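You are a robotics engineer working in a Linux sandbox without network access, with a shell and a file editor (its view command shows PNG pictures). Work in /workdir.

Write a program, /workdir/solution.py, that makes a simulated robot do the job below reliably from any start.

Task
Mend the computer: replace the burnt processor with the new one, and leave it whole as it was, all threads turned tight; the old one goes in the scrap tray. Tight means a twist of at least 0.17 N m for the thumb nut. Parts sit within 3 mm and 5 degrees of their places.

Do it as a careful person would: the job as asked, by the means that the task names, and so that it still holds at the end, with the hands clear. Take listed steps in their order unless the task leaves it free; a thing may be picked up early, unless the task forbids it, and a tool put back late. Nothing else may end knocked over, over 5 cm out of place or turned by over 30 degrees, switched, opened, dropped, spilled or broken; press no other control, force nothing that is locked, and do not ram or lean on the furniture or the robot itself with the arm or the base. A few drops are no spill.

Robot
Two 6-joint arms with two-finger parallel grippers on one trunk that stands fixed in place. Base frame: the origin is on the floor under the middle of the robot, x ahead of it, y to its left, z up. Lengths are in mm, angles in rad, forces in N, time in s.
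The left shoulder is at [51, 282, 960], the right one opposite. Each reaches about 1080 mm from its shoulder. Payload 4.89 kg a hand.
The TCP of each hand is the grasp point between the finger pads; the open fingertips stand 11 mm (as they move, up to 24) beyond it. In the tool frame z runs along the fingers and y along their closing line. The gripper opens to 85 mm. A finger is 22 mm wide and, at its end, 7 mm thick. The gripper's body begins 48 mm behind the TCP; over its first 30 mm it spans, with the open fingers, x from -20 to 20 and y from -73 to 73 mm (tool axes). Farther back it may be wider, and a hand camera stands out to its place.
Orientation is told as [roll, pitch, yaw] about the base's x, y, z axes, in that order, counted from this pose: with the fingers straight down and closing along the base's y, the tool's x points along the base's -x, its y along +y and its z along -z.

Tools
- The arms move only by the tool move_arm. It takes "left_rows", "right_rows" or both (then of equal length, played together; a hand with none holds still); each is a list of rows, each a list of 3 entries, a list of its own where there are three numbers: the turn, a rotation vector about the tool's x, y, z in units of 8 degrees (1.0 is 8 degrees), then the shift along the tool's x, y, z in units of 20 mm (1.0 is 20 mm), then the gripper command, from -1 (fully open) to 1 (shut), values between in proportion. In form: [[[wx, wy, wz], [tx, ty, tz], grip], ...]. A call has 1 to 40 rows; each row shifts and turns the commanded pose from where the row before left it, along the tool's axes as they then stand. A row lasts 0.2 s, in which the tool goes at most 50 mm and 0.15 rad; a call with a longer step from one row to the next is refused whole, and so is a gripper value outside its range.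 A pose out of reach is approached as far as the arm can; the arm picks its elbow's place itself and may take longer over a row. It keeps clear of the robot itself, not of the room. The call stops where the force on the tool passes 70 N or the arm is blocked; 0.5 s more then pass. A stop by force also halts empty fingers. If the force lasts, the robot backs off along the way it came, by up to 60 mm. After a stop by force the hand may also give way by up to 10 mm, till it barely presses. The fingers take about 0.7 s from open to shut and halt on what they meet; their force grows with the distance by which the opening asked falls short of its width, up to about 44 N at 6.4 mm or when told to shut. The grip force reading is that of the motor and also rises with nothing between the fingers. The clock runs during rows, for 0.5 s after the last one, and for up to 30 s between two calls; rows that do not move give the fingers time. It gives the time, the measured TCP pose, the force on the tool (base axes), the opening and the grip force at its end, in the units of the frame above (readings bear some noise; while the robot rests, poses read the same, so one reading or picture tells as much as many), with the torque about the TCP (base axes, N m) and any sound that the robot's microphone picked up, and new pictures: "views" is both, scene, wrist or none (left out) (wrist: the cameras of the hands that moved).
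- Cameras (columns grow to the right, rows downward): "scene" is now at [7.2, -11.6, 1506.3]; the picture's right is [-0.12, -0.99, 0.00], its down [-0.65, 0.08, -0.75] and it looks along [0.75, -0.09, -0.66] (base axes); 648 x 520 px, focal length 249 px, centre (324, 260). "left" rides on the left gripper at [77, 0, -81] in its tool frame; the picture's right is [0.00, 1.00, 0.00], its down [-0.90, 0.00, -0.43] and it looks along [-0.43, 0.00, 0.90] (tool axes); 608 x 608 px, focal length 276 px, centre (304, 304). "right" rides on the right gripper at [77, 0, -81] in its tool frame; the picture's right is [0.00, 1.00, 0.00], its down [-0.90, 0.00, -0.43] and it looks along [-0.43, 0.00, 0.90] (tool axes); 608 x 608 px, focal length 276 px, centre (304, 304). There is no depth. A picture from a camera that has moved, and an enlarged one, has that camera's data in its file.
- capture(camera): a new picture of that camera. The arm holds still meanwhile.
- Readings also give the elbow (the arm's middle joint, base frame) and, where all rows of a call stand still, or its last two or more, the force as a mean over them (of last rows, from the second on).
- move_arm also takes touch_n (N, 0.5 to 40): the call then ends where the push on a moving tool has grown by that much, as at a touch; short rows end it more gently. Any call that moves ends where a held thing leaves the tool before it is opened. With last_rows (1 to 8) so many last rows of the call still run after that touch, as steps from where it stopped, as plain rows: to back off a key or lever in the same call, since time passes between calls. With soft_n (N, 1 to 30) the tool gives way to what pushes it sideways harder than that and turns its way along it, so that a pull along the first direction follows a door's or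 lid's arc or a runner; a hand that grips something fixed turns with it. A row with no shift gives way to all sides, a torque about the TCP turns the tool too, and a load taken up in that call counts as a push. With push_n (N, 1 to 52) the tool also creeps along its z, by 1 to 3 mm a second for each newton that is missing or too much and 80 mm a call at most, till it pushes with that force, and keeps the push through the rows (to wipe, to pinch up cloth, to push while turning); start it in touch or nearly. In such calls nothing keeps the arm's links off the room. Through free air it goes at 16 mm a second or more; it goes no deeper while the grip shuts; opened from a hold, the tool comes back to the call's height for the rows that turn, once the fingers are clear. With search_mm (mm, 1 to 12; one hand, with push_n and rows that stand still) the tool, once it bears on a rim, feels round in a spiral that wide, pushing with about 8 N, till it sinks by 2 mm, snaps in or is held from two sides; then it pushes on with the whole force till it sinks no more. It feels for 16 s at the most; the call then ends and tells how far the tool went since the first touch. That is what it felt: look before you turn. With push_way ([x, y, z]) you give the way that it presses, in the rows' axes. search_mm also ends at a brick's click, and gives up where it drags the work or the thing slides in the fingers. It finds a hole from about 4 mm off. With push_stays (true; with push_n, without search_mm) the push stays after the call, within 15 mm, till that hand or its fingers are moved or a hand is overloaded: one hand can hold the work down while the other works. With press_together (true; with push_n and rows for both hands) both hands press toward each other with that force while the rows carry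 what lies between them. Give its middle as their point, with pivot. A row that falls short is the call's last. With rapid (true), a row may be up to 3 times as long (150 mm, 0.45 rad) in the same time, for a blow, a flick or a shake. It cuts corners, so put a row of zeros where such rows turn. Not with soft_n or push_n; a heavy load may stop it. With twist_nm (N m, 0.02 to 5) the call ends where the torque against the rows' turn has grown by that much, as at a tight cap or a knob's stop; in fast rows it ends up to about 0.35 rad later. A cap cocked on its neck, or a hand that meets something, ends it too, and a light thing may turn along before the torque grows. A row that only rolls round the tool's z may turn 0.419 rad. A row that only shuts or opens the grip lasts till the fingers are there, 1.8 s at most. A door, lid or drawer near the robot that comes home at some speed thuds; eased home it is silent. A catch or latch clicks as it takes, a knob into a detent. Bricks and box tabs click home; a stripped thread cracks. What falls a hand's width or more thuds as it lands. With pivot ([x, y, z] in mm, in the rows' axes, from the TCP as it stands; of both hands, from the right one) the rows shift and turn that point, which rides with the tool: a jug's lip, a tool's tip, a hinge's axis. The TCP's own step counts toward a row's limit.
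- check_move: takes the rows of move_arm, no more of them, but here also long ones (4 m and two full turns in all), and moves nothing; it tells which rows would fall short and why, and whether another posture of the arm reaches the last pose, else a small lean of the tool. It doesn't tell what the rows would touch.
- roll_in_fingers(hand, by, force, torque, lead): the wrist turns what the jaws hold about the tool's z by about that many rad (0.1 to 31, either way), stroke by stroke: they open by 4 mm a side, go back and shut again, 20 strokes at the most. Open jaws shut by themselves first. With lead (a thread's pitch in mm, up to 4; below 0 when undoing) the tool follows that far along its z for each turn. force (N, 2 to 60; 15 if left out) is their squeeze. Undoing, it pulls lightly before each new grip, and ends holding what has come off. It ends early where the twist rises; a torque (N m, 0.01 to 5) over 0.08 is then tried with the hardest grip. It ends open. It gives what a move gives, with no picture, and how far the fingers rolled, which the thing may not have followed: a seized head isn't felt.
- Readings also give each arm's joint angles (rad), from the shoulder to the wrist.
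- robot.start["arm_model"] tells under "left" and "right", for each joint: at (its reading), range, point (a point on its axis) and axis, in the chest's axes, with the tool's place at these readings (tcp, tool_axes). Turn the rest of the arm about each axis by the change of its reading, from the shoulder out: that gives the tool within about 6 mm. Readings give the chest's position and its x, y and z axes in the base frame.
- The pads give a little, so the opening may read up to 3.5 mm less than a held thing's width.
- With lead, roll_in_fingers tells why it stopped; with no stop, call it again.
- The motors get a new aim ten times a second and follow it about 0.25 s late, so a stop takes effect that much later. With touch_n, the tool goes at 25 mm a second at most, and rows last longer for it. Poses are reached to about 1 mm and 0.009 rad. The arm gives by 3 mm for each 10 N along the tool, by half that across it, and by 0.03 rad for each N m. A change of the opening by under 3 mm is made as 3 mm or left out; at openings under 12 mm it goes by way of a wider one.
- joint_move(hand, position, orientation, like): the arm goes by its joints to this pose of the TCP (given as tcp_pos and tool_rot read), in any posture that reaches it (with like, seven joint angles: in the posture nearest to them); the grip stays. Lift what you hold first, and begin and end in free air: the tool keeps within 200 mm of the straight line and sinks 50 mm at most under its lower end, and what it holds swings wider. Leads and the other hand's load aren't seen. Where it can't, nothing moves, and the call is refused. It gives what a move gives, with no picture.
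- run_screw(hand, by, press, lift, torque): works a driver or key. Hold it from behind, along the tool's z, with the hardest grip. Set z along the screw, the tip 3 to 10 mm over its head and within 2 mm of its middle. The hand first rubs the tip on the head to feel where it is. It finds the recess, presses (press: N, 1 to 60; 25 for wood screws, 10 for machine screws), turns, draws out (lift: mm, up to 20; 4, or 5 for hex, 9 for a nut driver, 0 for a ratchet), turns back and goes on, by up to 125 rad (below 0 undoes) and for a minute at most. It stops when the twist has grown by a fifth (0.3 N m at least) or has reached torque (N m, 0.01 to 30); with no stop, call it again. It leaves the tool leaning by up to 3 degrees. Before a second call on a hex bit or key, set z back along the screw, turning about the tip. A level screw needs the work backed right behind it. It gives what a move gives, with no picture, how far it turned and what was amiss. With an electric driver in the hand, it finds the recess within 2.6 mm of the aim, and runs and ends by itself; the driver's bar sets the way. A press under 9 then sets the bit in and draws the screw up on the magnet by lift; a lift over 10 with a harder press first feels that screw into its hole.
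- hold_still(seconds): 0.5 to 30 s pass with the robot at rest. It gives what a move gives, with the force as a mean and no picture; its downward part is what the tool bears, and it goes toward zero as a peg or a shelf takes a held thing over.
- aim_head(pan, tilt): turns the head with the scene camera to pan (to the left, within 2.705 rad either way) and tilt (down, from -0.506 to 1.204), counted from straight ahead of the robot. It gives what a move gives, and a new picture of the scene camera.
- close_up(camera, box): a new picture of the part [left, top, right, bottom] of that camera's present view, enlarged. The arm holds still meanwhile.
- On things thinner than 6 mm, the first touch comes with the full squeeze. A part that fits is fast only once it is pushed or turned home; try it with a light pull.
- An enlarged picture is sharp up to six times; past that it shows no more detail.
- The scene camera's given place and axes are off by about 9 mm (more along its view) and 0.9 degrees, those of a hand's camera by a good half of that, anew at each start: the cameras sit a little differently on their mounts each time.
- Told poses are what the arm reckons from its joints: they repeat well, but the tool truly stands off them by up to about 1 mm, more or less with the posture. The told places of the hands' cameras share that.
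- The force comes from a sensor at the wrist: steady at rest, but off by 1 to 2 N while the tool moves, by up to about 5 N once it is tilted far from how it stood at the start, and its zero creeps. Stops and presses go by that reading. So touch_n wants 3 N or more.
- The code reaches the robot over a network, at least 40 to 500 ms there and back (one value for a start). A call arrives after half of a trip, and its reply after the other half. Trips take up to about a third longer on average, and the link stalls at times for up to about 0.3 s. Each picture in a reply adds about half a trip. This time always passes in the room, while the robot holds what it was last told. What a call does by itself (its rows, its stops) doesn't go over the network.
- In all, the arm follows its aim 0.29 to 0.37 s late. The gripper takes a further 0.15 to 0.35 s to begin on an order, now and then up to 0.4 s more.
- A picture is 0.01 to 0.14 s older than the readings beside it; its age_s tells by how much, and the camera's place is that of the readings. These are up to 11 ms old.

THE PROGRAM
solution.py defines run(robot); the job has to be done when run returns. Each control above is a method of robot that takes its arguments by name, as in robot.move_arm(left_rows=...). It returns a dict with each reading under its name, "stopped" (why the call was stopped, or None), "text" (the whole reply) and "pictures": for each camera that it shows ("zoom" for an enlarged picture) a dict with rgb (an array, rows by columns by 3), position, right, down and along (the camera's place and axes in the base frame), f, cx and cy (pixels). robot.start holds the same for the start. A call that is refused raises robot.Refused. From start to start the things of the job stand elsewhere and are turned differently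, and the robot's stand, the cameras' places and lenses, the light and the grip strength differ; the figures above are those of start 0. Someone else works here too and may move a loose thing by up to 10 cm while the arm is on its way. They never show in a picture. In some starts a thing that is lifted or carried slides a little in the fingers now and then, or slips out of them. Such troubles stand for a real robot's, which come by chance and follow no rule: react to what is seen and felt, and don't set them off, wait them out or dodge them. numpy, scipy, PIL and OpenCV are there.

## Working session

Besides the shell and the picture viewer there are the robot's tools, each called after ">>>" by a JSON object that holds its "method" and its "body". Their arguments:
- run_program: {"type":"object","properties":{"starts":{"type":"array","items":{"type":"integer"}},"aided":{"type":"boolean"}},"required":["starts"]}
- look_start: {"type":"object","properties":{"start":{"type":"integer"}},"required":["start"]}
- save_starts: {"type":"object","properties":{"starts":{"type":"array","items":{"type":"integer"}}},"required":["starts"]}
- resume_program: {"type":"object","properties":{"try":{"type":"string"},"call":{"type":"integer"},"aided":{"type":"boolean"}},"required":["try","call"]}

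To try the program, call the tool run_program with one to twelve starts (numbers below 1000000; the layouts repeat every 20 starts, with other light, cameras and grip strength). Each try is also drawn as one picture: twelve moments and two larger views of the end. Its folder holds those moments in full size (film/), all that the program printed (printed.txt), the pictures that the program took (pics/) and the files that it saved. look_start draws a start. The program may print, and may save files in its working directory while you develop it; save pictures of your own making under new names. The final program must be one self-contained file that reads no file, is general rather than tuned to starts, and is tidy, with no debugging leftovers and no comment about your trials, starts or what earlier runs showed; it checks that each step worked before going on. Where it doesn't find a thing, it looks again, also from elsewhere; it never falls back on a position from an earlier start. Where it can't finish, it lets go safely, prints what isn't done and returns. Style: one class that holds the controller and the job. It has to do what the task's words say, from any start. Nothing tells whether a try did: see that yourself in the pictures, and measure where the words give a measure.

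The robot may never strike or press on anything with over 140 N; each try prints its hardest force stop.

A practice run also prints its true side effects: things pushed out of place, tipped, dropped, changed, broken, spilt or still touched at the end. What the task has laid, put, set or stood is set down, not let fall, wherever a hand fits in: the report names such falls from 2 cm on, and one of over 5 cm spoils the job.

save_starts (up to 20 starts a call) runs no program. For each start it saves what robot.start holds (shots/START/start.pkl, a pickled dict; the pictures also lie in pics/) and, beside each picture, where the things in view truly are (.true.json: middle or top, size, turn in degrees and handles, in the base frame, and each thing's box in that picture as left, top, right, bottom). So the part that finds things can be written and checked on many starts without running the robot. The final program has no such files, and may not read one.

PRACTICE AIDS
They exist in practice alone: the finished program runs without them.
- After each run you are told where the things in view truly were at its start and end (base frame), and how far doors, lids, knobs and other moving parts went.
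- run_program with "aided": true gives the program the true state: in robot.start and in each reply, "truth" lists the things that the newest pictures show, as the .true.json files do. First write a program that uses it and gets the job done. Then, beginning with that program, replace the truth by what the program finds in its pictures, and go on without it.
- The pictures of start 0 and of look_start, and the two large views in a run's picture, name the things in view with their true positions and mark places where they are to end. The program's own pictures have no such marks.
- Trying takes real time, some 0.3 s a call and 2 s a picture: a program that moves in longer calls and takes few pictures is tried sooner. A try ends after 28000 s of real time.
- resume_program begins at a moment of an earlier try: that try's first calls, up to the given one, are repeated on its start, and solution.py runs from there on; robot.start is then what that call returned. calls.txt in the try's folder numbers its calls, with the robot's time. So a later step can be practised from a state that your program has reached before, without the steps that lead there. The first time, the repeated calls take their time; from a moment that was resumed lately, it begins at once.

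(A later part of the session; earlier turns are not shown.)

```bash
cd /workdir; sed -n 560,1080p dev/main.py
```

```text
            points, ways = self.outline(view, kind, pose)
            some = slice(None, None, 1 + len(points) // 160)
            ends = (self.on_plane(view, self.pixels(view, carried(pose, p[some])), plane)[:, :2]
                    for p in (points, points + ways))
            drawings.append(tuple(ends))
        steps = int(span / cell)
        drawn = np.concatenate([points for points, _ in drawings])
        corner = drawn.min(0) - (steps + 1) * cell
        count = ((drawn.max(0) - corner) / cell).astype(int) + steps + 3
        x, y = corner[:, None, None] + np.indices(count) * cell
        blur = 0.4 * cell * view.f / (eye[2] - plane)
        smooth = SimpleNamespace(rgb=cv2.GaussianBlur(view.rgb, (0, 0), blur))
        image = self.sample(smooth, self.pixels(view, np.dstack([x, y, 0 * x + plane])))
        dx, dy = (cv2.Sobel(image, -1, *order) / 8 for order in ((0, 1), (1, 0)))
        xx, yy, xy = (cv2.GaussianBlur((a * b).sum(2), (0, 0), 0.8)
                      for a, b in ((dx, dx), (dy, dy), (dx, dy)))
        angles = np.arange(16, dtype=np.float32)[:, None, None] * np.float32(np.pi / 8)
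        fits = ((yy - xx) * np.cos(angles) - 2 * xy * np.sin(angles)) / (xx + yy + 80)
        windows = sliding_window_view(fits, (2 * steps + 1,) * 2, axis=(1, 2))
        found = []
        for pose, (points, ahead) in zip(variants, drawings):
            row, column = np.round((points - corner) / cell).astype(int).T - steps
            way = np.round(np.arctan2(*(ahead - points).T[::-1]) * 16 / np.pi).astype(int) % 16
            scores = windows[way, row, column].mean(0)
            for _ in range(2):
                peak = np.array(np.unravel_index(scores.argmax(), scores.shape))
                shift = (peak - steps) * cell * (eye[2] - pose[2, 3] - top) / (eye[2] - plane)
                found.append((scores.max(), flat((*shift, 0)) @ pose))
                scores[tuple(map(slice, np.maximum(peak - 8, 0), peak + 9))] = 0
        return sorted(found, key=first, reverse=True)

    def trace(self, view, kind, pose, reach):
        """Look for each edge point up to reach mm across its edge."""
        points, ways = self.outline(view, kind, pose)
        spots = self.pixels(view, carried(pose, points))
        along = self.pixels(view, carried(pose, points + ways)) - spots
        along /= norm(along, axis=1, keepdims=True) + 1e-9
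        across = along[:, ::-1] * (1, -1)
        scale = view.f / np.clip(norm(carried(pose, points).mean(0) - view.pose[:3, 3]), 40, 1000)
        sharpness = max(1.0, 0.16 * scale)
        steps = np.arange(-1, 1.001, 0.5 / (reach * scale + 3)) * (reach * scale + 3)
        strip = (spots[:, None, None] + across[:, None, None] * steps[:, None, None]
                 + along[:, None, None] * np.linspace(-0.6, 0.6, 5)[:, None] * scale)
        slope = gaussian_filter1d(self.sample(view, strip).mean(2), 2 * sharpness, 1, order=1)
        contrast = norm(slope, axis=2) * 5 * sharpness
        nearness = np.exp(-0.5 * (steps / (reach * scale)) ** 2)
        offset, strength = self.peaks(np.sqrt(contrast) * nearness, steps)
        inside = ((spots > 6) & (spots < np.array(view.rgb.shape[1::-1]) - 6)).all(1)
        good = inside & (strength ** 2 > 12)
        return SimpleNamespace(view=view, points=points[good], across=across[good] / scale,
                               spots=(spots + across * offset[:, None])[good], slack=max(0.35, 0.5 / scale),
                               tried=max(inside.sum(), 0.6 * len(points), 30))

    def misses(self, trace, pose):
        spots = self.pixels(trace.view, carried(pose, trace.points))
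        return ((spots - trace.spots) * trace.across).sum(1)

    def fit(self, views, kind, pose, free=LEVEL_AXES, reaches=(2.0, 1.0, 0.6)):
        """Adjust the free axes of the pose (x, y, z and the turns about them) to the edges seen.

        Gives the pose and, for the worst view, the share of the edges that lie where it says.
        """
        free = [axis for axis in free if axis != 5 or kind.period]
        units = np.array([1, 1, 1, 0.02, 0.02, 0.02])

        def moved(values):
            change = np.zeros(6)
            change[free] = values
            return pose @ frame(*np.split(change * units, 2))

        def errors(values):
            trial = moved(values)
            return np.concatenate([self.misses(trace, trial) for trace in traces] + [0.02 * values])

        for reach in reaches:
            traces = [self.trace(view, kind, pose, reach) for view in views]
            pose = moved(least_squares(errors, np.zeros(len(free)), loss='cauchy',
                                       f_scale=reach / 4, max_nfev=15).x)
        return pose, min((abs(self.misses(t, pose)) < t.slack).sum() / t.tried for t in traces)

    def judged(self, views, kind, pose):
        """A sighting with the support of its worst view, each view being allowed a small shift."""
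        fits = [self.fit([view], kind, pose, (0, 1), (1.0, 0.6)) for view in views]
        support = min(share * (norm((own - pose)[:3, 3]) < 1.4) for own, share in fits)
        return sighting(kind, pose, support, views)

    def refine(self, views, kind, pose):
        """Fit a pose: flat and on a known level, unless the views clearly show it otherwise."""
        upright = flat(pose[:3, 3], yaw_of(pose))
        if kind in (BOARD, SOCKET):
            return self.judged(views, kind, self.fit(views, kind, raised(upright, -pose[2, 3]))[0])
        floating = self.fit(views, kind, upright, UPRIGHT_AXES)[0]
        leaning = self.fit(views, kind, pose, ALL_AXES)[0]
        poses = [floating] + [leaning] * int(norm(lean_of(leaning)) > 0.06)
        for start, slack in ((floating, 1.5),) if len(views) > 1 else ((floating, 3.0), (upright, 3.0)):
            step = min(kind.levels - start[2, 3], key=abs)
            if abs(step) < slack:
                poses.append(self.fit(views, kind, raised(start, step))[0])
        return likeliest(self.judged(views, kind, pose) for pose in poses)[0]

    def ranged(self, seen, view):
        """The pose on a sighting's line of sight that a second view bears out best."""
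        def agreement(pose):
            trace = self.trace(view, seen.kind, pose, 1.0)
            return (abs(self.misses(trace, pose)) < 0.7).sum() / trace.tried

        if seen.odds == seen.support:
            return seen.pose
        ray = (seen.views[0].pose - seen.pose)[:3, 3]
        return max((flat(ray * rise / ray[2]) @ seen.pose for rise in np.arange(-12, 13, 1.5)), key=agreement)

    def turned_to_mark(self, view, kind, pose):
        """The pose, turned by quarters till the yellow mark is where it belongs; None if unclear."""
        turned = [pose @ flat(yaw=quarters * np.pi / 2) for quarters in range(4)]
        tints = np.array([self.tint(view, option, MARKS[kind.name]) for option in turned])
        yellowness = (tints[:, :2].min(1) - tints[:, 2]) / tints.max(1)
        return turned[yellowness.argmax()] if np.diff(np.sort(yellowness))[-1] > 0.2 else None

    def has_colours(self, thing, view, kind, pose):
        def tint(rows):
            return self.tint(view, body, np.array(rows)[:, 0])

        body = pose @ kind.body
        eye = carried(inv(body), view.pose[:3, 3])
        facing = eye[2] / norm(eye)
        if kind.name == 'chip':
            border, lid, middle = (tint(oblong(half, half, z * (facing > 0), corner=0.4 * half))
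                                   for half, z in ((18.2, 2), (14, 6), (3, 6)))
            if facing < 0:
                face = self.sample(view, self.pixels(view, carried(body, 0.9 * self.hull(CHIP, [0]))))
                alike = np.ptp(np.log(np.percentile(face.sum(1) + 3, (8, 92)))) < 0.7
            elif thing is self.new:
                alike = lid[0] > 1.3 * border[0] and np.ptp(lid) < 0.35 * lid.max()
            else:
                alike = lid.sum() > max(1.2 * border.sum(), middle.sum())
            red, green, blue = border
            coloured = green > red if thing is self.new else red > green and 1.14 * red + blue > 2 * green
            return alike and coloured and abs(facing) > 0.25
        if kind.name == 'fan':
            z = 12 * (facing > 0)
            hub, casing = tint(ring(5, z)), tint(ring(24.3, z))
            return (np.ptp(casing) < 0.3 * casing.max() + 15
                    and (abs(facing) < 0.2 or (hub.sum() > 1.15 * casing.sum()) == (facing > 0)))
        if kind.name == 'bar':
            red, green, _ = tint(oblong(4, 28, 6) if facing > 0.5 else oblong(0.5, 28, 3.5))
            return red > 1.1 * green
        if kind.name == 'nut':
            steel = tint(ring(8, 14.7) if facing > 0.5 else ring(9.5, 4.7) if facing < -0.5 else ring(5, 9.7))
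            return np.ptp(steel) < 0.5 * steel.max()
        if kind.name == 'cooler':
            red, _, blue = tint(ring(5.7, 38.2, at=(0, STUD)) + ring(5.7, 38.2, at=(0, -STUD))
                                if facing > 0.5 else oblong(20, 20, 12))
            return red > 1.05 * blue
        if kind is TRAY:
            red, green, blue = tint(oblong(41, 48.5, 22, corner=12))
            return min(red, green) > 1.08 * blue and red > 0.85 * green
        return True

    def may_be(self, thing, seen):
        return (-15 < seen.pose[2, 3] < STUD_TOP + 15 and not self.is_other(thing, seen.kind, seen.pose)
                and not (thing.fallen and len(seen.views) > 1 and self.is_buried(thing, seen))
                and all(self.has_colours(thing, view, seen.kind, seen.pose) for view in seen.views))

    def is_other(self, thing, kind, pose):
        """Whether the thing's twin is known to be at this pose."""
        return any(other is not thing and other.kinds[0] is thing.kinds[0] and other.pose is not None
                   and norm((middle_of(other.kind, other.pose) - middle_of(kind, pose)) * (1, 1, 0.3)) < 8
                   for other in self.things)

    def is_buried(self, thing, seen):
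        """Whether half of the thing would be inside of something solid if it lay so."""
        points = carried(seen.pose, self.hull(seen.kind))
        return (np.maximum(*self.distances(points, thing, self.tray)) < -4).mean(1).max() > 0.45

    @staticmethod
    def flattest(thing, body):
        """Of the shapes and poses that tell how the thing's body lies, those that lean least."""
        turns = np.arange(0, 2 * np.pi - 0.01, thing.kinds[0].period or np.pi / 36)
        return max(((kind, body @ flat(yaw=turn) @ inv(kind.body)) for kind in thing.kinds for turn in turns),
                   key=lambda option: option[1][2, 2].round(6))

    def candidates(self, thing, view, kind, guess, heights, span, cell, leans=(0,)):
        """The likeliest poses round a guess, at any turn and at these heights and leans."""
        count = max(1, int(kind.period * norm(kind.size[:2]) / (2.2 * cell))) | 1
        yaws = yaw_of(guess) + kind.period * (np.arange(count) - count // 2) / count
        tips = [frame(turn=(*(lean * way), 0)) for lean in leans for way in circle(8 if lean else 1)]
        turned = [flat(yaw=yaw) @ tip for yaw in yaws for tip in tips]
        eye = (view.pose - guess)[:3, 3]
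        turned = [pose for pose in turned if pose[:3, 2] @ eye > 0.55 * norm(eye)] or turned
        variants = [flat((*guess[:2, 3], z)) @ pose for z in heights for pose in turned]
        poses = []
        for score, pose in self.match(view, kind, variants, span, cell):
            alike = sum(norm((pose - other)[:2, 3]) < 10 for other in poses)
            if score > 0.3 and len(poses) < 4 and alike < 3 and not self.is_other(thing, kind, pose):
                poses.append(pose)
        return poses

    def best_fit(self, thing, view, kind, poses):
        """The best sighting, in a list, that the view bears out from one of these poses."""
        found = []
        for pose in poses:
            if norm(lean_of(pose)) > 0.1:
                pose = self.fit([view], kind, pose, ALL_AXES, (4.0, 2.0))[0]
            elif pose[2, 3] not in kind.levels:
                pose = self.fit([view], kind, pose, UPRIGHT_AXES, (2.0, 1.2))[0]
            seen = self.refine([view], kind, pose)
            if seen.support > 0.6 and self.may_be(thing, seen):
                found.append(seen)
                if seen.odds > 0.8:
                    break
        return likeliest(found)[:1]

    def recognise(self, thing, view, guess):
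        """The ways in which the thing may lie near the guess in a close view."""
        anywhere = np.arange(-7, STUD_TOP + 10, 12) if thing in self.parts else [0]
        stages = [[(guess.kind, [guess.pose[2, 3]], 14, 1.2 if thing is self.board else 0.7)],
                  [(thing.kind, anywhere, 32, 1.2)]]
        if thing.fallen:
            stages = [stages[0] + [(kind, (0, CIRCUIT_BOARD), 40, 1.0) for kind in thing.kinds],
                      [(kind, anywhere, 40, 1.2) for kind in thing.kinds],
                      [(kind, anywhere[1::2], 40, 1.5, (0.3, 0.6)) for kind in thing.kinds]]
            if thing.kind.name == 'chip':
                stages.append([(kind, anywhere[1:6:2], 40, 1.5, (0.9, 1.2)) for kind in CHIPS])
        found = []
        for searches in stages:
            for kind, *search in searches:
                poses = self.candidates(thing, view, kind, guess.pose, *search)
                found += self.best_fit(thing, view, kind, poses)
            if any(seen.odds > 0.74 for seen in found):
                break
        for seen in found:
            if thing is self.new and seen.kind is CHIP:
                seen.pose = self.turned_to_mark(view, CHIP, seen.pose)
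        return [seen for seen in found if seen.pose is not None]

    def vantage(self, point, distance, earlier=()):
        """Bring a hand camera to look down on a point, from another side than earlier views did."""
        def bearing(camera):
            return (camera[:3, 3] - point) / norm(camera[:3, 3] - point)

        options = []
        for hand in [self.hand] if self.load else SIDES:
            toward = carried(self.base[hand], (60, 420 * SIDES[hand], 0))[:2] - point[:2]
            axis = np.array([-toward[1], toward[0], 0]) / norm(toward)
            stand_off = flat((77 - (0.12 if self.load else 0.28) * distance, 0, distance - 81))
            poses = [frame(point, lean * axis) @ flat(yaw=yaw) @ stand_off
                     for lean in (0, 0.2, 0.4, 0.6) for yaw in np.arange(8) * np.pi / 4]
            for pose, lift in zip(poses, self.lift_needed(poses, 70)):
                pose = raised(pose, lift)
                reach, winding = self.posture(hand, pose)
                parallax = min([0.4] + [norm(bearing(pose @ self.mount[hand]) - bearing(view.pose))
                                        for view in earlier])
                if reach > 5 and abs(winding) < WRIST_RANGE - 0.3:
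                    options.append((60 * norm(lean_of(pose)) + 5 * abs(np.sin(2 * yaw_of(pose)))
                                    + self.effort(hand, pose) - 0.3 * min(reach, 70) - 120 * parallax,
                                    hand, pose))
        if not options:
            return False
        _, hand, pose = min(options, key=first)
        self.use(hand)
        self.travel(pose)
        return True

    def confirm(self, thing, sightings, least):
        """Note how the thing lies, if one of these sightings has enough support; gives whether so."""
        for seen in likeliest(sightings)[:1]:
            if seen.support > least:
                thing.kind, thing.pose = self.flattest(thing, seen.pose @ seen.kind.body)
                thing.views = seen.views[-2:]
                thing.fallen &= thing.kind is not thing.kinds[0] or seen.odds < seen.support
                return True
        return False

    def is_still_there(self, thing):
        views = thing.views + [self.close_up(thing.kind, thing.pose, 6)]
        return self.confirm(thing, [self.refine(views, thing.kind, thing.pose)], 0.5)

    def inspect(self, thing, guess, looks=1):
        """Look closely at where the thing should be, till views from two sides agree on its pose."""
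        taken, found = [], []
        while len(taken) < (5 if found else looks):
            middle = (25, -10, 16) if thing is self.board else (0, 0, guess.kind.size[2])
            if not self.vantage(carried(guess.pose, middle), 260 if thing is self.board else 180, taken):
                break
            view = self.close_up(guess.kind, guess.pose, 45 if thing.fallen else 10 if found else 26)
            latest = self.recognise(thing, view, guess)
            pairs = [self.refine([seen.views[0], other], seen.kind, self.ranged(seen, other))
                     for seen, other in [*product(found, [view]), *product(latest, taken[-1:])]]
            pairs = [seen for seen in pairs if self.may_be(thing, seen)]
            if self.confirm(thing, pairs, 0.66 if thing.fallen else 0.6):
                return True
            taken.append(view)
            found = likeliest(found + latest)[:6]
            guess = found[0] if found else guess
        return False

    def sightings(self, thing, view, yaw, leans):
        """Where and how in a wide picture the thing may lie."""
        middle = self.on_plane(view, view.centre[None] - (0, 0.35 * view.f), 0)[0]
        for kind, offset in product(thing.kinds if thing.fallen else [thing.kind],
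                                    product((-100, 0, 100), repeat=2)):
            guess = flat(middle + (*offset, 0), yaw)
            low = thing not in self.parts or not self.is_on_board(guess, 60)
            heights = (0,) if low else (0, 22, 45, 70)
            for pose in self.candidates(thing, view, kind, guess, heights, 54, 1.5, leans)[:2]:
                free = ALL_AXES if any(leans) else LEVEL_AXES if low else UPRIGHT_AXES
                seen = sighting(kind, *self.fit([view], kind, pose, free, (2.5, 1.5)), [view])
                if self.may_be(thing, seen):
                    yield seen

    def search(self, thing, views, yaw=0.0, leans=(0,)):
        """Look over wide pictures for the thing, and closely at what may be it, the likeliest first."""
        found, tried = [], []
        for count, view in enumerate(views):
            found += self.sightings(thing, view, yaw, leans)
            for seen in likeliest(found):
                if (seen.odds > max(0.85 - 0.04 * count, 0.5)
                        and all(norm((seen.pose - other)[:2, 3]) > 8 for other in tried)):
                    tried.append(seen.pose)
                    if self.inspect(thing, seen):
                        return True
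        return False

    def locate(self, thing):
        """Find the thing where it was last, or else anywhere on and round the mat."""
        last = np.eye(4) if thing.pose is None else thing.pose
        if self.search(thing, self.overviews) if thing.pose is None else self.inspect(thing, thing, 2):
            return
        print('Looking for the %s.' % thing.name)
        stations = [last[:2, 3]] + sorted(product((-150, 0, 150), range(-300, 301, 150)),
                                          key=lambda station: norm(station - last[:2, 3]))
        for distance, leans in ((290, (0,)), (220, (0,)), (220, (0.5,)))[:3 if thing in self.parts else 2]:
            views = (self.capture() for station in stations if self.vantage(np.r_[station, 0.0], distance))
            if self.search(thing, views, yaw_of(last), leans):
                return
            thing.fallen = thing in self.parts
        raise RuntimeError('the %s is nowhere to be seen' % thing.name)

    def is_on_board(self, pose, margin=0):
        return (self.board.pose is not None
                and abs(carried(inv(self.board.pose), pose[:3, 3])[:2] - (25, -10)).max() < 95 + margin)

    # ---------------------------------------------------------------- calibrating

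    def blue_patches(self, view):
        """The pixels of the blue patches in a view, the largest first."""
        blue = self.is_blue(cv2.GaussianBlur(view.rgb, (0, 0), 1)).astype(np.uint8)
        _, labels, stats, _ = cv2.connectedComponentsWithStats(blue)
        return [np.argwhere(labels == label)[:, ::-1] + 0.5
                for label in 1 + np.argsort(-stats[1:, cv2.CC_STAT_AREA])[:8]]

    def as_mat(self, view, patch, tolerance):
        """The pose in the base frame of a patch that has the mat's shape, or None."""
        eye = view.pose[:3, 3]
        points = self.on_plane(view, patch, eye[2] - 750)
        middle, sides, angle = cv2.minAreaRect(points[:, :2].astype(np.float32))
        scales = 2 * MAT / np.maximum(np.sort(sides), 1)
        if abs(scales[0] / scales[1] - 1) > tolerance or not 0.7 < scales[1] < 1.4:
            return None
        yaw = wrapped(np.radians(angle) + np.pi / 2 * (sides[0] > sides[1]), np.pi)
        return flat(eye + (np.r_[middle, eye[2] - 750] - eye) * scales[1], yaw)

    def find_mat(self):
        for pan, tilt in ((0, 0.75), (0.3, 0.65), (-0.3, 0.65), (0, 0.95), (0, 0.5)):
            wide = self.view_of(self.robot.aim_head(pan=pan, tilt=tilt)['pictures']['scene'])
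            for patch in self.blue_patches(wide):
                if self.as_mat(wide, patch, 0.25) is None:
                    continue
                box = np.clip([patch.min(0) - 10, patch.max(0) + 10], 0, wide.rgb.shape[1::-1])
                reply = self.robot.close_up(camera='scene', box=box.astype(int).ravel().tolist())
                close = self.view_of(reply['pictures']['zoom'])
                for part in self.blue_patches(close)[:1]:
                    mat = self.as_mat(close, part, 0.1)
                    if mat is not None:
                        return mat
        raise RuntimeError('the work mat is nowhere to be seen')

    def fix_on_grid(self, view):
        """Set the view's pose by the lines printed on the mat; gives whether they were clear."""
        xs, ys = (np.arange(12.5 - half, half, 12.5) for half in (150, 275))
        lines = np.array([(x, y, 1, 0) for x in xs for y in ys if y % GRID and not x % GRID]
                         + [(x, y, 0, 1) for y in ys for x in xs if x % GRID and not y % GRID])
        points, normals = (np.c_[pair, np.zeros(len(lines))] for pair in (lines[:, :2], lines[:, 2:]))
        start = view.pose

        def errors(change):
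            view.pose = start @ frame(change[:3], change[3:] / 200)
            misses = ((self.on_plane(view, spots, 0) - points[seen]) * normals[seen]).sum(1)
            return misses * 200 / norm(points[seen] - start[:3, 3], axis=1)

        for reach in (18, 8, 3, 2):
            steps = np.arange(-reach - 3, reach + 3.01, 0.25)
            strips = self.pixels(view, points[:, None, None] + normals[:, None, None] * steps[:, None, None]
                                 + normals[:, None, None, (1, 0, 2)] * np.arange(-5, 6)[:, None])
            colours = self.sample(view, strips)
            brightness = np.log(colours.mean(2)[..., :2].sum(-1) + 5)
            ridges = -gaussian_filter1d(brightness, 3, 1, order=2, mode='nearest')
            offsets, strength = self.peaks(ridges[:, 12:-12], steps[12:-12])
            seen = ((self.is_blue(colours).mean((1, 2)) > 0.97)
                    & ((strips > 0) & (strips < view.rgb.shape[1::-1])).all((1, 2, 3)))
            if seen.sum() < 40:
                return False
            seen &= strength > 0.5 * np.median(strength[seen])
            spots = self.pixels(view, (points + normals * offsets[:, None])[seen])
            change = np.zeros(6)
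            for scale in (reach / 3, reach / 10):
                change = least_squares(errors, change, loss='cauchy', f_scale=scale).x
            misses = errors(change)
            start = view.pose
        return np.percentile(abs(misses), 70) < 0.2

    @staticmethod
    def linked(told, views, before, after):
        """The fixed poses, near these, that turn told poses into those of the views; and the miss."""
        def adjusted(change):
            return (frame(change[:3], change[3:6] / 200) @ before,
                    after @ frame(change[6:9], change[9:] / 200))

        def errors(change):
            head, tail = adjusted(change)
            misses = [twist_of(inv(view.pose @ ahead) @ head @ pose @ tail @ ahead)
                      for pose, view in zip(told, views)]
            return np.r_[(np.array(misses) * (1, 1, 1, 150, 150, 150)).ravel(),
                         change[:6] / 400, change[6:] / 100]

        ahead = flat((0, 0, 200))
        best = least_squares(errors, np.zeros(12), loss='soft_l1', f_scale=0.3)
        return adjusted(best.x), np.percentile(abs(best.fun), 80)

    def calibrate(self, hand):
        """Learn from the mat's grid where this arm stands and how its camera sits on the hand.

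        Gives the pictures taken for it.
        """
        self.use(hand)
        side, nominal, told, views = SIDES[hand], self.mount[hand], [], []
        self.sight[hand] = self.base[hand], np.eye(4)
        self.travel(flat((-40, 150 * side, 190)))
        view = self.capture()
        for patch in self.blue_patches(view)[:1]:
            points = self.on_plane(view, patch, 0)[:, :2] * (-1, side)
            excess = (np.percentile(points, 99.9, axis=0) - MAT) * (-1, side)
            self.base[hand] = flat((*-excess, 0)) @ self.base[hand]
        rough = self.base[hand]
        self.sight[hand] = rough, np.eye(4)
        for (x, y, z), (roll, pitch), yaw in STANCES:
            pose = frame((x, y * side, z), (roll * side, pitch, 0)) @ flat(yaw=yaw * side)
            if self.spare(hand, raised(pose, -40)) > 0 and self.travel(pose):
                view = self.capture()
                if self.fix_on_grid(view):
                    told, views = told + [self.told(hand)], views + [view]
                    (self.base[hand], self.mount[hand]), _ = self.linked(told, views, rough, nominal)
                    self.sight[hand], miss = self.linked([v.told for v in views], views, rough, np.eye(4))
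        if len(views) < 4 or miss > 0.8:
            raise RuntimeError('the %s camera could not be calibrated on the mat' % hand)
        return views

    # ---------------------------------------------------------------- handling

    def place_of(self, thing):
        """Where a part belongs. The fan goes by the cooler, which has some play on the studs."""
        cooler, fan = self.stack[:2]
        if thing is fan and self.is_seated(cooler):
            return cooler.pose @ inv(cooler.home) @ fan.home
        return self.seat @ thing.home

    def is_seated(self, thing, tolerance=1.5):
        """Whether a part was last seen in its place in the computer; tolerance is for its height."""
        pose = inv(self.seat @ thing.home) @ thing.pose
        return (thing.kind is thing.kinds[0] and norm(pose[:2, 3]) < 2.4
                and (thing.kind is NUT or abs(yaw_of(pose)) < 0.065)
                and abs(carried(pose, self.hull(thing.kind, [0]))[:, 2]).max() < tolerance)

    def is_on_stud(self, thing):
        x, y, z = carried(inv(self.seat), thing.pose[:3, 3])
        return thing.kind is NUT and np.hypot(x, abs(y) - STUD) < 2.4 and NUT.level - 3 < z < STUD_TOP - 1.8

    def grasp(self, kind, yaw, tilt, inset=0.0):
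        """The hand's pose in a part's frame; tilt is its turn about the closing line."""
        return (flat((0, inset, kind.tip + 11 * abs(np.sin(tilt))), yaw) @ frame(turn=(0, tilt, 0))
                @ flat((0, 0, self.fingertips(2 * kind.size[0]))))

    def grasps(self, thing):
        """The grasps to carry a thing by, as it lies."""
        kind, seated = thing.kind, self.is_seated(thing, 8)
        yaws = np.arange(4) * np.pi / 2
        if not kind.period:
            yaws = np.arange(12) * np.pi / 6
        elif seated or kind.size[0] != kind.size[1]:
            yaws = yaws[1::2]
        steps = 0 if seated else min(4 + int(norm(lean_of(thing.pose)) / 0.2), 8)
        grasps = [self.grasp(kind, *angles) for angles in product(yaws, 0.15 * np.arange(-steps, steps + 1))]
        return [grasp for grasp in grasps if norm(lean_of(thing.pose @ grasp)) < 0.7]

    def rated(self, thing, pose, grasps):
        """The grasps on a thing at this pose that a hand reaches: (cost, hand, grasp), best first."""
        options = []
        for grasp, hand in product(grasps, SIDES):
            holding = pose @ grasp
            spare = self.spare(hand, holding)
            if spare > 0:
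                misses = sum((abs(holding[:3, 1] @ tried[:3, 1]) > 0.95)
                             + (used == hand) * (holding[:3, 0] @ tried[:3, 0] > 0.99)
                             for used, tried in thing.missed)
                cost = (75 * (norm(lean_of(grasp)) + norm(lean_of(holding))) + self.effort(hand, holding)
                        + 50 * self.crowding(holding, thing) + self.strain(spare) + 25 * misses)
                options.append((cost, hand, grasp))
        return sorted(options, key=first)

    def turning_grasps(self, kind):
        return [self.grasp(kind, side * np.pi / 2, 0) for side in (-1, 1)] if kind.inset is None else [
            self.grasp(kind, np.pi / 2, STEEP, kind.inset)]

    def turning_cost(self, thing, pose):
        """How awkward it is to take hold of a fallen thing at this pose so as to turn it over."""
        return min([300] + [cost - 150 * norm(lean_of(grasp))
                            for cost, _, grasp in self.rated(thing, pose, self.turning_grasps(thing.kind))])

    def best_goal(self, thing, hand, hold, goals):
        """Of (cost, pose) goals for a thing held so, the best that the hand reaches, or None."""
        options = []
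```

```bash
cd /workdir; sed -n 1080,1583p dev/main.py
```

```text
        options = []
        for cost, goal in goals:
            pose = goal @ inv(hold)
            spare = self.spare(hand, pose)
            if spare > 0:
                options.append((cost + 2 * abs(self.posture(hand, pose)[1]) + self.strain(spare), goal))
        options = [(cost + 50 * self.crowding(goal @ inv(hold), thing), goal)
                   for cost, goal in sorted(options, key=first)[:10]]
        return min(options, key=first, default=None)

    def plan(self, thing, goals, grasps):
        """The hand and grasp that serve best to bring the thing to one of the goals, or None."""
        options = []
        for cost, hand, grasp in self.rated(thing, thing.pose, grasps)[:24]:
            goal = self.best_goal(thing, hand, inv(grasp), goals)
            if goal is not None:
                options.append((cost + goal[0], hand, grasp))
        return min(options, key=first)[1:] if options else None

    def plan_fitting(self, part):
        """Plan to put a part in its place, by an upright grasp that closes across the studs' line."""
        yaws = np.arange(8) * np.pi / 4 if part.kind is NUT else [0]
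        return self.plan(part, [(0, self.place_of(part) @ flat(yaw=yaw)) for yaw in yaws],
                         [grasp for grasp in self.grasps(part) if grasp[2, 2] > 0.999
                          and (part.kind is NUT or abs((part.home @ grasp)[0, 1]) > 0.9)])

    def free_spots(self, thing):
        """Places on the mat with room round them, near the computer and in reach, with their costs.

        The best one for the cooler is kept free for it. Nuts, which roll, keep off the table's edge.
        """
        kind, yaw, cooler = thing.kind, yaw_of(self.seat), self.stack[0]
        margin = SimpleNamespace(size=kind.size + (14, 14 if kind.size[1] < 22 else 6, 0))
        if kind is not thing.kinds[0]:
            margin.size[:2] = margin.size[:2].max()
        poses = [flat((x, y, 0), yaw) for x in range(-130, 131, 15) for y in range(-245, 246, 15)]
        points = np.array([carried(pose, self.hull(margin, [0])) for pose in poses])
        middles = points.mean(1)
        level, over = self.distances(points, thing)
        rooms = np.min([(level - 0.35 * np.maximum(-over, kind.size[2])).min((0, 2)),
                        (MAT - abs(points[..., :2])).min((1, 2)) + 12,
                        norm(points - self.stands[0][:3, 3], axis=2).min(1) - 60], axis=0)
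        if thing is not cooler and self.is_seated(cooler):
            kept = min(self.free_spots(cooler), key=first)[1]
            outside = abs(carried(inv(kept), points)) - COOLER.size - 20
            rooms = np.minimum(rooms, outside[..., :2].max(2).min(1))
        costs = (0.12 * norm(middles - self.seat[:3, 3], axis=1) + 0.004 * kind.size[2] * middles[:, 0]
                 + 0.5 * (kind.name == 'nut') * np.maximum(-80 - middles[:, 0], 0)
                 - 5 * np.minimum(rooms, 6 if kind is thing.kinds[0] else 25))
        roomy, spots = rooms > min(-5, rooms.max() - 6), []
        for side in (-1, 1):
            for k in [k for k in np.argsort(costs) if roomy[k] and middles[k, 1] * side > 0][:16:2]:
                spares = [self.spare(hand, raised(poses[k], 30)) for hand in SIDES]
                spots.append((costs[k] - 5 * (min(spares) > 10) + 20 * (max(spares) < 10), poses[k]))
        return spots

    def free_places(self, thing):
        """Goals on the mat; for a thing that has fallen over, such as suit turning it up again."""
        kind, spots = thing.kind, self.free_spots(thing)
        if kind is not thing.kinds[0]:
            return [(cost + self.turning_cost(thing, pose @ flat(yaw=turn)), pose @ flat(yaw=turn))
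                    for cost, pose in spots for turn in np.arange(8) * np.pi / 4]
        turns = (0, np.pi) + (np.pi / 2, -np.pi / 2) * int(kind.size[0] == kind.size[1])
        return [(cost + 20 * abs(turn), pose @ flat(yaw=turn)) for cost, pose in spots for turn in turns]

    def righting_places(self, thing):
        """Goals on the mat at which a fallen thing is turned toward upright."""
        turned = frame(turn=thing.kind.righting)
        corners = carried(turned, self.hull(thing.kind))
        turned[:3, 3] = -np.r_[corners.mean(0)[:2], corners[:, 2].min()]
        return [(cost, pose @ flat(yaw=turn) @ turned)
                for cost, pose in self.free_spots(thing) for turn in np.arange(8) * np.pi / 4]

    def tray_places(self):
        """Goals in the tray; the farther off it stands, the more the hand has to lean."""
        return [(100 * abs(lean) + 10 * abs(np.cos(yaw)),
                 self.tray.pose @ flat((0, 0, TRAY_FLOOR + 20 * abs(np.sin(lean))), yaw)
                 @ frame(turn=(lean, 0, 0)))
                for yaw in np.arange(4) * np.pi / 2 for lean in np.linspace(-0.6, 0.6, 13)]

    def grip(self, thing, hand, grasp, winding=None):
        """Close the fingers on the thing after a last look at it; gives whether they have it."""
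        kind = thing.kind
        width = 2 * kind.size[0]

        def grasping():
            pose = thing.pose @ grasp
            return pose if winding is None else self.wound(hand, pose, winding)

        self.use(hand)
        self.opening[hand] = width + SPREAD
        if self.travel(raised(grasping(), kind.size[2] - kind.tip + 14)):
            if not self.is_still_there(thing) or thing.kind is not kind:
                return False
            self.line_up(grasping())
            if self.lower(grasping()) < 2.5:
                self.fingers(0)
                if abs(self.gap() - width) < 2:
                    self.load, self.hold = thing, inv(self.where()) @ thing.pose
                    self.hold[1, 3], thing.missed = 0, []
                    return True
                self.fingers(width + SPREAD)
        thing.missed.append((hand, grasping()))
        return False

    def release(self):
        thing, self.load = self.load, None
        thing.pose = self.where() @ self.hold
        self.fingers(2 * thing.kind.size[0] + SPREAD)

    def pick(self, thing, hand, grasp):
        """Take the thing up, off its thread or out of its guides; gives whether it is held."""
        threaded = self.is_on_stud(thing)
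        if not self.grip(thing, hand, grasp, -WRIST_RANGE if threaded else None):
            return False
        stuck = threaded and not self.unscrew()
        if not stuck:
            guided = self.is_on_board(thing.pose)
            height = max(thing.kind.level + thing.kind.entry - thing.pose[2, 3], 0) * guided + 6
            stuck = self.line(raised(self.aimed(), height), 4, touch_n=PULL)
        if stuck and self.load:
            self.release()
        return self.load is not None

    def check_hold(self):
        """See how the load sits in the fingers now, as it may have slid or tipped in them."""
        def odds(option):
            hold, support = option
            tipped = norm((hold - self.hold)[:3, 2]) > 0.01
            return support - abs(hold - self.hold)[:3, 3] @ (0.05, 0.1, 0.01) - 0.12 * tipped

        kind = self.load.kind
        view = self.close_up(kind, self.where() @ self.hold, 10)
        view.pose = self.mount[self.hand]
        pad = flat((0, 0, 6 - self.fingertips(self.gap())))
        slid = [pad @ frame((0, 0, drop), (0, pitch, 0)) @ inv(pad) @ self.hold
                for drop in np.arange(-12, 3, 2.0) for pitch in np.arange(-0.6, 0.61, 0.06)]
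        starts = [self.hold] + [hold for _, hold in self.match(view, kind, slid, 12, 0.6)[:3]]
        hold, support = max((self.fit([view], kind, start, free) for start in starts
                             for free in (LEVEL_AXES, UPRIGHT_AXES, ALL_AXES)), key=odds)
        if support > 0.5:
            self.hold = hold

    def hover(self, goal, height):
        """Bring the load over a goal and see how it is held; gives whether it got there."""
        for _ in range(4):
            before = self.hold
            arrived = self.travel(raised(goal, height) @ inv(before))
            if self.load is None:
                break
            if arrived:
                self.check_hold()
                if abs(twist_of(inv(before) @ self.hold) * (1, 1, 1, 40, 40, 40)).max() < 2:
                    return True
        return False

    def touch_down(self, goal):
        """Lower the load till it bears; gives how far over the goal that is."""
        pose, force = goal @ inv(self.hold), 7.0 if self.load.kind.name == 'cooler' else 4.5
        self.line_up(pose)
        return self.lower(raised(pose, -4), force) - 4 if self.load else np.inf

    def put_aside(self, places=None):
        """Set the load down on a free place of the mat; gives False if it was lost on the way."""
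        thing, places = self.load, places or self.free_places
        goals = places(thing)
        for slack in (4.5, 4.5, 12, 25):
            choice = self.best_goal(thing, self.hand, self.hold, goals)
            if choice is None:
                break
            goal = choice[1]
            down = self.hover(goal, 17) and self.touch_down(goal) < slack - min(thing.kind.tip, 0)
            if self.load is None:
                return False
            if down:
                self.release()
                return True
            goals = [option for option in goals if norm((option[1] - goal)[:2, 3]) > 30]
            goals = goals or places(thing)
        raise RuntimeError('there is no free place for the %s' % thing.name)

    def feel_in(self, goal):
        """Feel round with a load that bears on the rim of its place; gives the height left."""
        self.play([self.row()] * 2, push_n=5, search_mm=2.5)
        self.aim[self.hand] = self.told(self.hand)
        return (self.where() @ self.hold - goal)[2, 3]

    def insert(self):
        """Lower the load into its place in the computer; gives whether it got there."""
        thing = self.load
        kind = thing.kind
        depth = 7.5 if kind is NUT else 3.0 if kind is CHIP else 1.8
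        narrow = kind in (NUT, CHIP)
        for attempt in range(3):
            if attempt == 1:
                self.follow_board()
            goal = self.place_of(thing)
            if kind is NUT:
                goal = goal @ flat(yaw=WRIST_RANGE - self.posture(self.hand, goal @ inv(self.hold))[1])
            if self.load is None or not self.hover(goal, kind.entry + 10):
                break
            if norm(lean_of(self.hold)) > (0.08 if narrow else 0.3) or narrow and abs(self.hold[0, 3]) > 1.5:
                break
            left = self.touch_down(goal)
            if self.load and depth <= left < kind.entry + 2:
                left = self.feel_in(goal)
            if self.load is None:
                break
            if -2.5 < left < depth:
                return True
            self.line(raised(self.aimed(), kind.entry + 10 - left), 4, touch_n=2 * PULL)
        return False

    # ---------------------------------------------------------------- threads

    def comes_free(self):
        """Pull lightly at the nut in the fingers; gives whether it follows."""
        start = self.aimed()
        stop = self.line(raised(start, 5), 1.3, touch_n=6)
        if stop:
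            self.line(start)
        return not stop

    def regrip(self, winding, rise):
        """Let go of the nut, wind the wrist back and take hold of it again."""
        nut, depth = self.load, self.hold[2, 3]
        self.release()
        self.line(raised(self.aimed(), rise))
        self.wind(winding)
        self.load, self.hold = nut, flat((0, 0, depth))
        self.fingers(0)

    def unscrew(self):
        """Turn the nut in the fingers off its stud, stroke by stroke; gives whether it came off."""
        for _ in range(12):
            self.wind(WRIST_RANGE)
            if self.load and (self.where() @ self.hold)[2, 3] > NUT.level + 3.5 and self.comes_free():
                return True
            if self.load:
                self.regrip(-WRIST_RANGE, PITCH * WRIST_RANGE / np.pi)
            if self.load is None:
                break
        return False

    def run_down(self):
        """Turn the nut in the fingers down its stud till it bears, and let go of it."""
        engaged = False
        for _ in range(12):
            if not engaged:
                self.line(raised(self.aimed(), -1.2))
            if self.load is None or self.wind(-WRIST_RANGE, twist_nm=0.1):
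                break
            if not engaged and self.comes_free():
                self.wind(WRIST_RANGE)
                self.lower(raised(self.aimed(), -8))
            elif self.load:
                self.regrip(WRIST_RANGE, -PITCH * WRIST_RANGE / np.pi * engaged)
                engaged = True
        if self.load:
            self.release()

    def twist_tight(self):
        """Turn the nut in the fingers on in small steps; gives the highest twist that it bore."""
        def torque():
            return self.state[self.hand + '_wrist_torque'][2]

        self.release()
        self.state = self.robot.hold_still(seconds=0.5)
        zero, twist, highest = torque(), 0.0, 0.0
        self.fingers(0)
        for _ in range(45):
            self.roll(-0.06)
            twist, before = torque() - zero, twist
            highest = max(highest, (twist + before) / 2)
            if highest >= TWIST:
                break
        self.fingers(2 * NUT.size[0] + SPREAD)
        return highest

    # ---------------------------------------------------------------- the job

    def survey(self):
        for self.hand in SIDES:
            self.withdraw()
        self.base = dict.fromkeys(SIDES, inv(self.find_mat()))
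        self.overviews = [view for pair in zip(self.calibrate('right'), self.calibrate('left'))
                          for view in pair]
        self.locate(self.board)
        self.seat = self.board.pose
        for part, y in zip(self.parts, (0, 0, 0, 0, 0, STUD, -STUD)):
            part.home = flat((0, y, part.kind.level))
            if part is not self.new:
                part.pose = self.seat @ part.home
        self.locate(self.new)
        self.stands.append(self.new.pose)
        self.locate(self.tray)

    def follow_board(self):
        """Look whether the mainboard still lies where it did, and take the seat along if not."""
        before = self.board.pose
        self.locate(self.board)
        motion = self.board.pose @ inv(before)
        if norm((motion @ self.seat - self.seat)[:2, 3]) > 1.0 or abs(yaw_of(motion)) > 0.015:
            for part in self.parts:
                if self.is_seated(part, 60):
                    part.pose = motion @ part.pose
            self.seat = motion @ self.seat
        else:
            self.board.pose = before

    def check_on(self, part):
        """Locate a part, and the board too if the part has left it. Make room where grips have failed."""
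        expected = self.is_seated(part, 60)
        self.locate(part)
        if expected and not self.is_seated(part):
            self.follow_board()
            self.locate(part)
        if part.missed and len(part.missed) % 2 == 0 and not self.is_seated(part, 8):
            neighbours = self.neighbours(part)
            for other in neighbours:
                self.locate(other)
                self.shift_aside(other)
            if len(part.missed) > 2 or not neighbours:
                self.drag(part)
            self.locate(part)

    def neighbours(self, part):
        """The parked parts that leave no room for a finger beside this one."""
        def footprint(thing):
            return carried(thing.pose, self.hull(thing.kind))[:, :2]

        return [other for other in self.parts if other is not part and self.is_parked(other)
                and cdist(footprint(part), footprint(other)).min() < 20]

    def drag(self, part):
        """Draw a part that the fingers cannot get round toward the open, with their tips on its top."""
        def room(shift):
            gaps = np.maximum(*self.distances(points + shift, part)).min(1)
            costs = [cost for cost, _, _ in self.rated(part, flat(shift) @ part.pose, self.grasps(part))]
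            return np.minimum(gaps, 20).sum() - 0.1 * norm(points.mean(0) + shift) - 0.2 * min([300] + costs)

        points = carried(part.pose, self.hull(part.kind))
        top = flat((*points.mean(0)[:2], points[:, 2].max() + self.fingertips(0)))
        options = self.rated(part, top, [flat(yaw=yaw) for yaw in np.arange(8) * np.pi / 4])
        if not options:
            raise RuntimeError('the %s is out of reach' % part.name)
        _, hand, turn = options[0]
        shift = max(np.c_[25 * circle(12), np.zeros(12)], key=room)
        self.use(hand)
        self.fingers(0)
        if self.travel(raised(top @ turn, 14)):
            self.lower(raised(top @ turn, -np.ptp(points[:, 2])))
            self.line(flat(shift) @ self.aimed(), 2, push_n=7, touch_n=15)
        self.aim[hand] = self.told(hand)
        self.line(raised(self.aimed(), 30))
        self.fingers(85)
        part.fallen = True

    def shift_aside(self, part):
        plan = self.plan(part, self.free_places(part), self.grasps(part))
        if plan is None:
            self.drag(part)
        return plan and self.pick(part, *plan) and self.put_aside()

    def turn_up(self, part):
        """Turn a fallen part a step toward upright, or first lay it where the hand has room for that."""
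        kind = part.kind
        alike = [part.pose @ flat(yaw=yaw) for yaw in np.arange(0, 6.2, kind.period or np.pi / 12)]
        part.pose = min(alike, key=lambda pose: self.turning_cost(part, pose))
        plan = (self.is_parked(part) and self.turning_cost(part, part.pose) < 45
                and self.plan(part, self.righting_places(part), self.turning_grasps(kind)))
        if not plan:
            self.shift_aside(part)
        elif self.pick(part, *plan) and self.put_aside(self.righting_places):
            part.kind, part.pose = self.flattest(part, part.pose @ kind.body)

    def is_parked(self, part):
        """Whether a part lies flat on the mat, clear of the computer and the tray."""
        return (abs(carried(part.pose, self.hull(part.kind, [0]))[:, 2]).max() < 2.5
                and not self.is_on_board(part.pose, part.kind.size[:2].min())
                and norm((part.pose - self.tray.pose)[:2, 3]) > TRAY.size[1])

    def take_off(self, part):
        for _ in range(TRIES):
            self.check_on(part)
            if self.is_parked(part) or self.shift_aside(part):
                return
        raise RuntimeError('the %s could not be taken off' % part.name)

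    def scrap(self):
        chip = self.burnt
        for _ in range(TRIES):
            self.locate(self.tray)
            self.check_on(chip)
            place = carried(inv(self.tray.pose), chip.pose[:3, 3])
            if (abs(place[:2]) < TRAY.size[:2] - 15).all() and place[2] < TRAY_FLOOR + 6:
                return
            plan = self.plan(chip, self.tray_places(), self.grasps(chip))
            if plan is None:
                self.shift_aside(chip)
            elif self.pick(chip, *plan):
                self.into_tray()
        raise RuntimeError('the burnt processor could not be put in the tray')

    def into_tray(self):
        chip, tray = self.load, self.tray
        for attempt in range(3):
            if attempt and self.load:
                self.locate(tray)
            choice = self.load and self.best_goal(chip, self.hand, self.hold, self.tray_places())
            if (choice and self.hover(choice[1], TRAY.size[2] + 12) and self.is_still_there(tray)
                    and self.touch_down(choice[1]) < 10 and self.load):
                self.release()
        if self.load:
            self.put_aside()

    def read_socket(self):
        """Take the exact seat from the empty socket, and the processor's turn from its yellow mark."""
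        socket = item('socket', SOCKET)
        for _ in range(3):
            for view in socket.views if self.inspect(socket, sighting(SOCKET, self.seat), 2) else ():
                marked = self.turned_to_mark(view, SOCKET, socket.pose)
                if marked is not None:
                    self.seat = socket.pose
                    self.new.home = raised(inv(self.seat) @ marked, CHIP.level)
                    return
            self.follow_board()
        raise RuntimeError('the socket and its yellow mark could not be made out')

    def fit_in(self, part):
        resumed = False
        for _ in range(TRIES + 1):
            self.check_on(part)
            if self.is_seated(part):
                return
            plan = part.kind is part.kinds[0] and self.plan_fitting(part)
            if part.kind is not part.kinds[0]:
                self.turn_up(part)
            elif plan and part.kind is NUT and self.is_seated(part, NUT.entry - 2) and not resumed:
                resumed = self.grip(part, *plan, WRIST_RANGE)
                if resumed:
                    self.run_down()
            elif plan is None or norm(lean_of(part.pose)) > 0.1:
                self.shift_aside(part)
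            elif self.pick(part, *plan):
                if not self.insert():
                    if self.load:
                        self.put_aside()
                elif part.kind is NUT:
                    self.run_down()
                else:
                    self.release()
        raise RuntimeError('the %s could not be put in its place' % part.name)

    def tighten(self, nut):
        bears = True
        for _ in range(TRIES):
            self.fit_in(nut)
            plan = self.plan_fitting(nut)
            if plan and self.grip(nut, *plan, 2.2 if bears else WRIST_RANGE):
                if not bears:
                    self.run_down()
                elif self.twist_tight() > 1.25 * TIGHT:
                    return
                bears = not bears
        raise RuntimeError('the %s could not be turned tight' % nut.name)

    def clear(self):
        """Set down what is still held, and take the hand away."""
        try:
            if self.load:
                self.put_aside()
        except (RuntimeError, self.robot.Refused):
            if self.load:
                self.lower(raised(self.aimed(), -(self.where() @ self.hold)[2, 3] - 12))
            if self.load:
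                self.release()
        self.withdraw()

    def steps(self):
        return ([('find the computer, the new processor and the tray', self.survey, ())]
                + [('take off the ' + part.name, self.take_off, (part,)) for part in self.stack[::-1]]
                + [('scrap the burnt processor', self.scrap, ()),
                   ('read the mark of the socket', self.read_socket, ()),
                   ('fit the new processor', self.fit_in, (self.new,))]
                + [('put back the ' + part.name, self.fit_in, (part,)) for part in self.stack]
                + [('tighten the ' + nut.name, self.tighten, (nut,)) for nut in self.nuts]
                + [('see that the burnt processor is still in the tray', self.scrap, ())])

    def run(self):
        steps = self.steps()
        try:
            while steps:
                _, action, arguments = steps[0]
                action(*arguments)
                print('Done:', steps.pop(0)[0])
        except Exception as trouble:
            print('Stopped:', trouble)
            print('Not done:', '; '.join(step[0] for step in steps))
        self.clear()


def run(robot):
    Job(robot).run()
```

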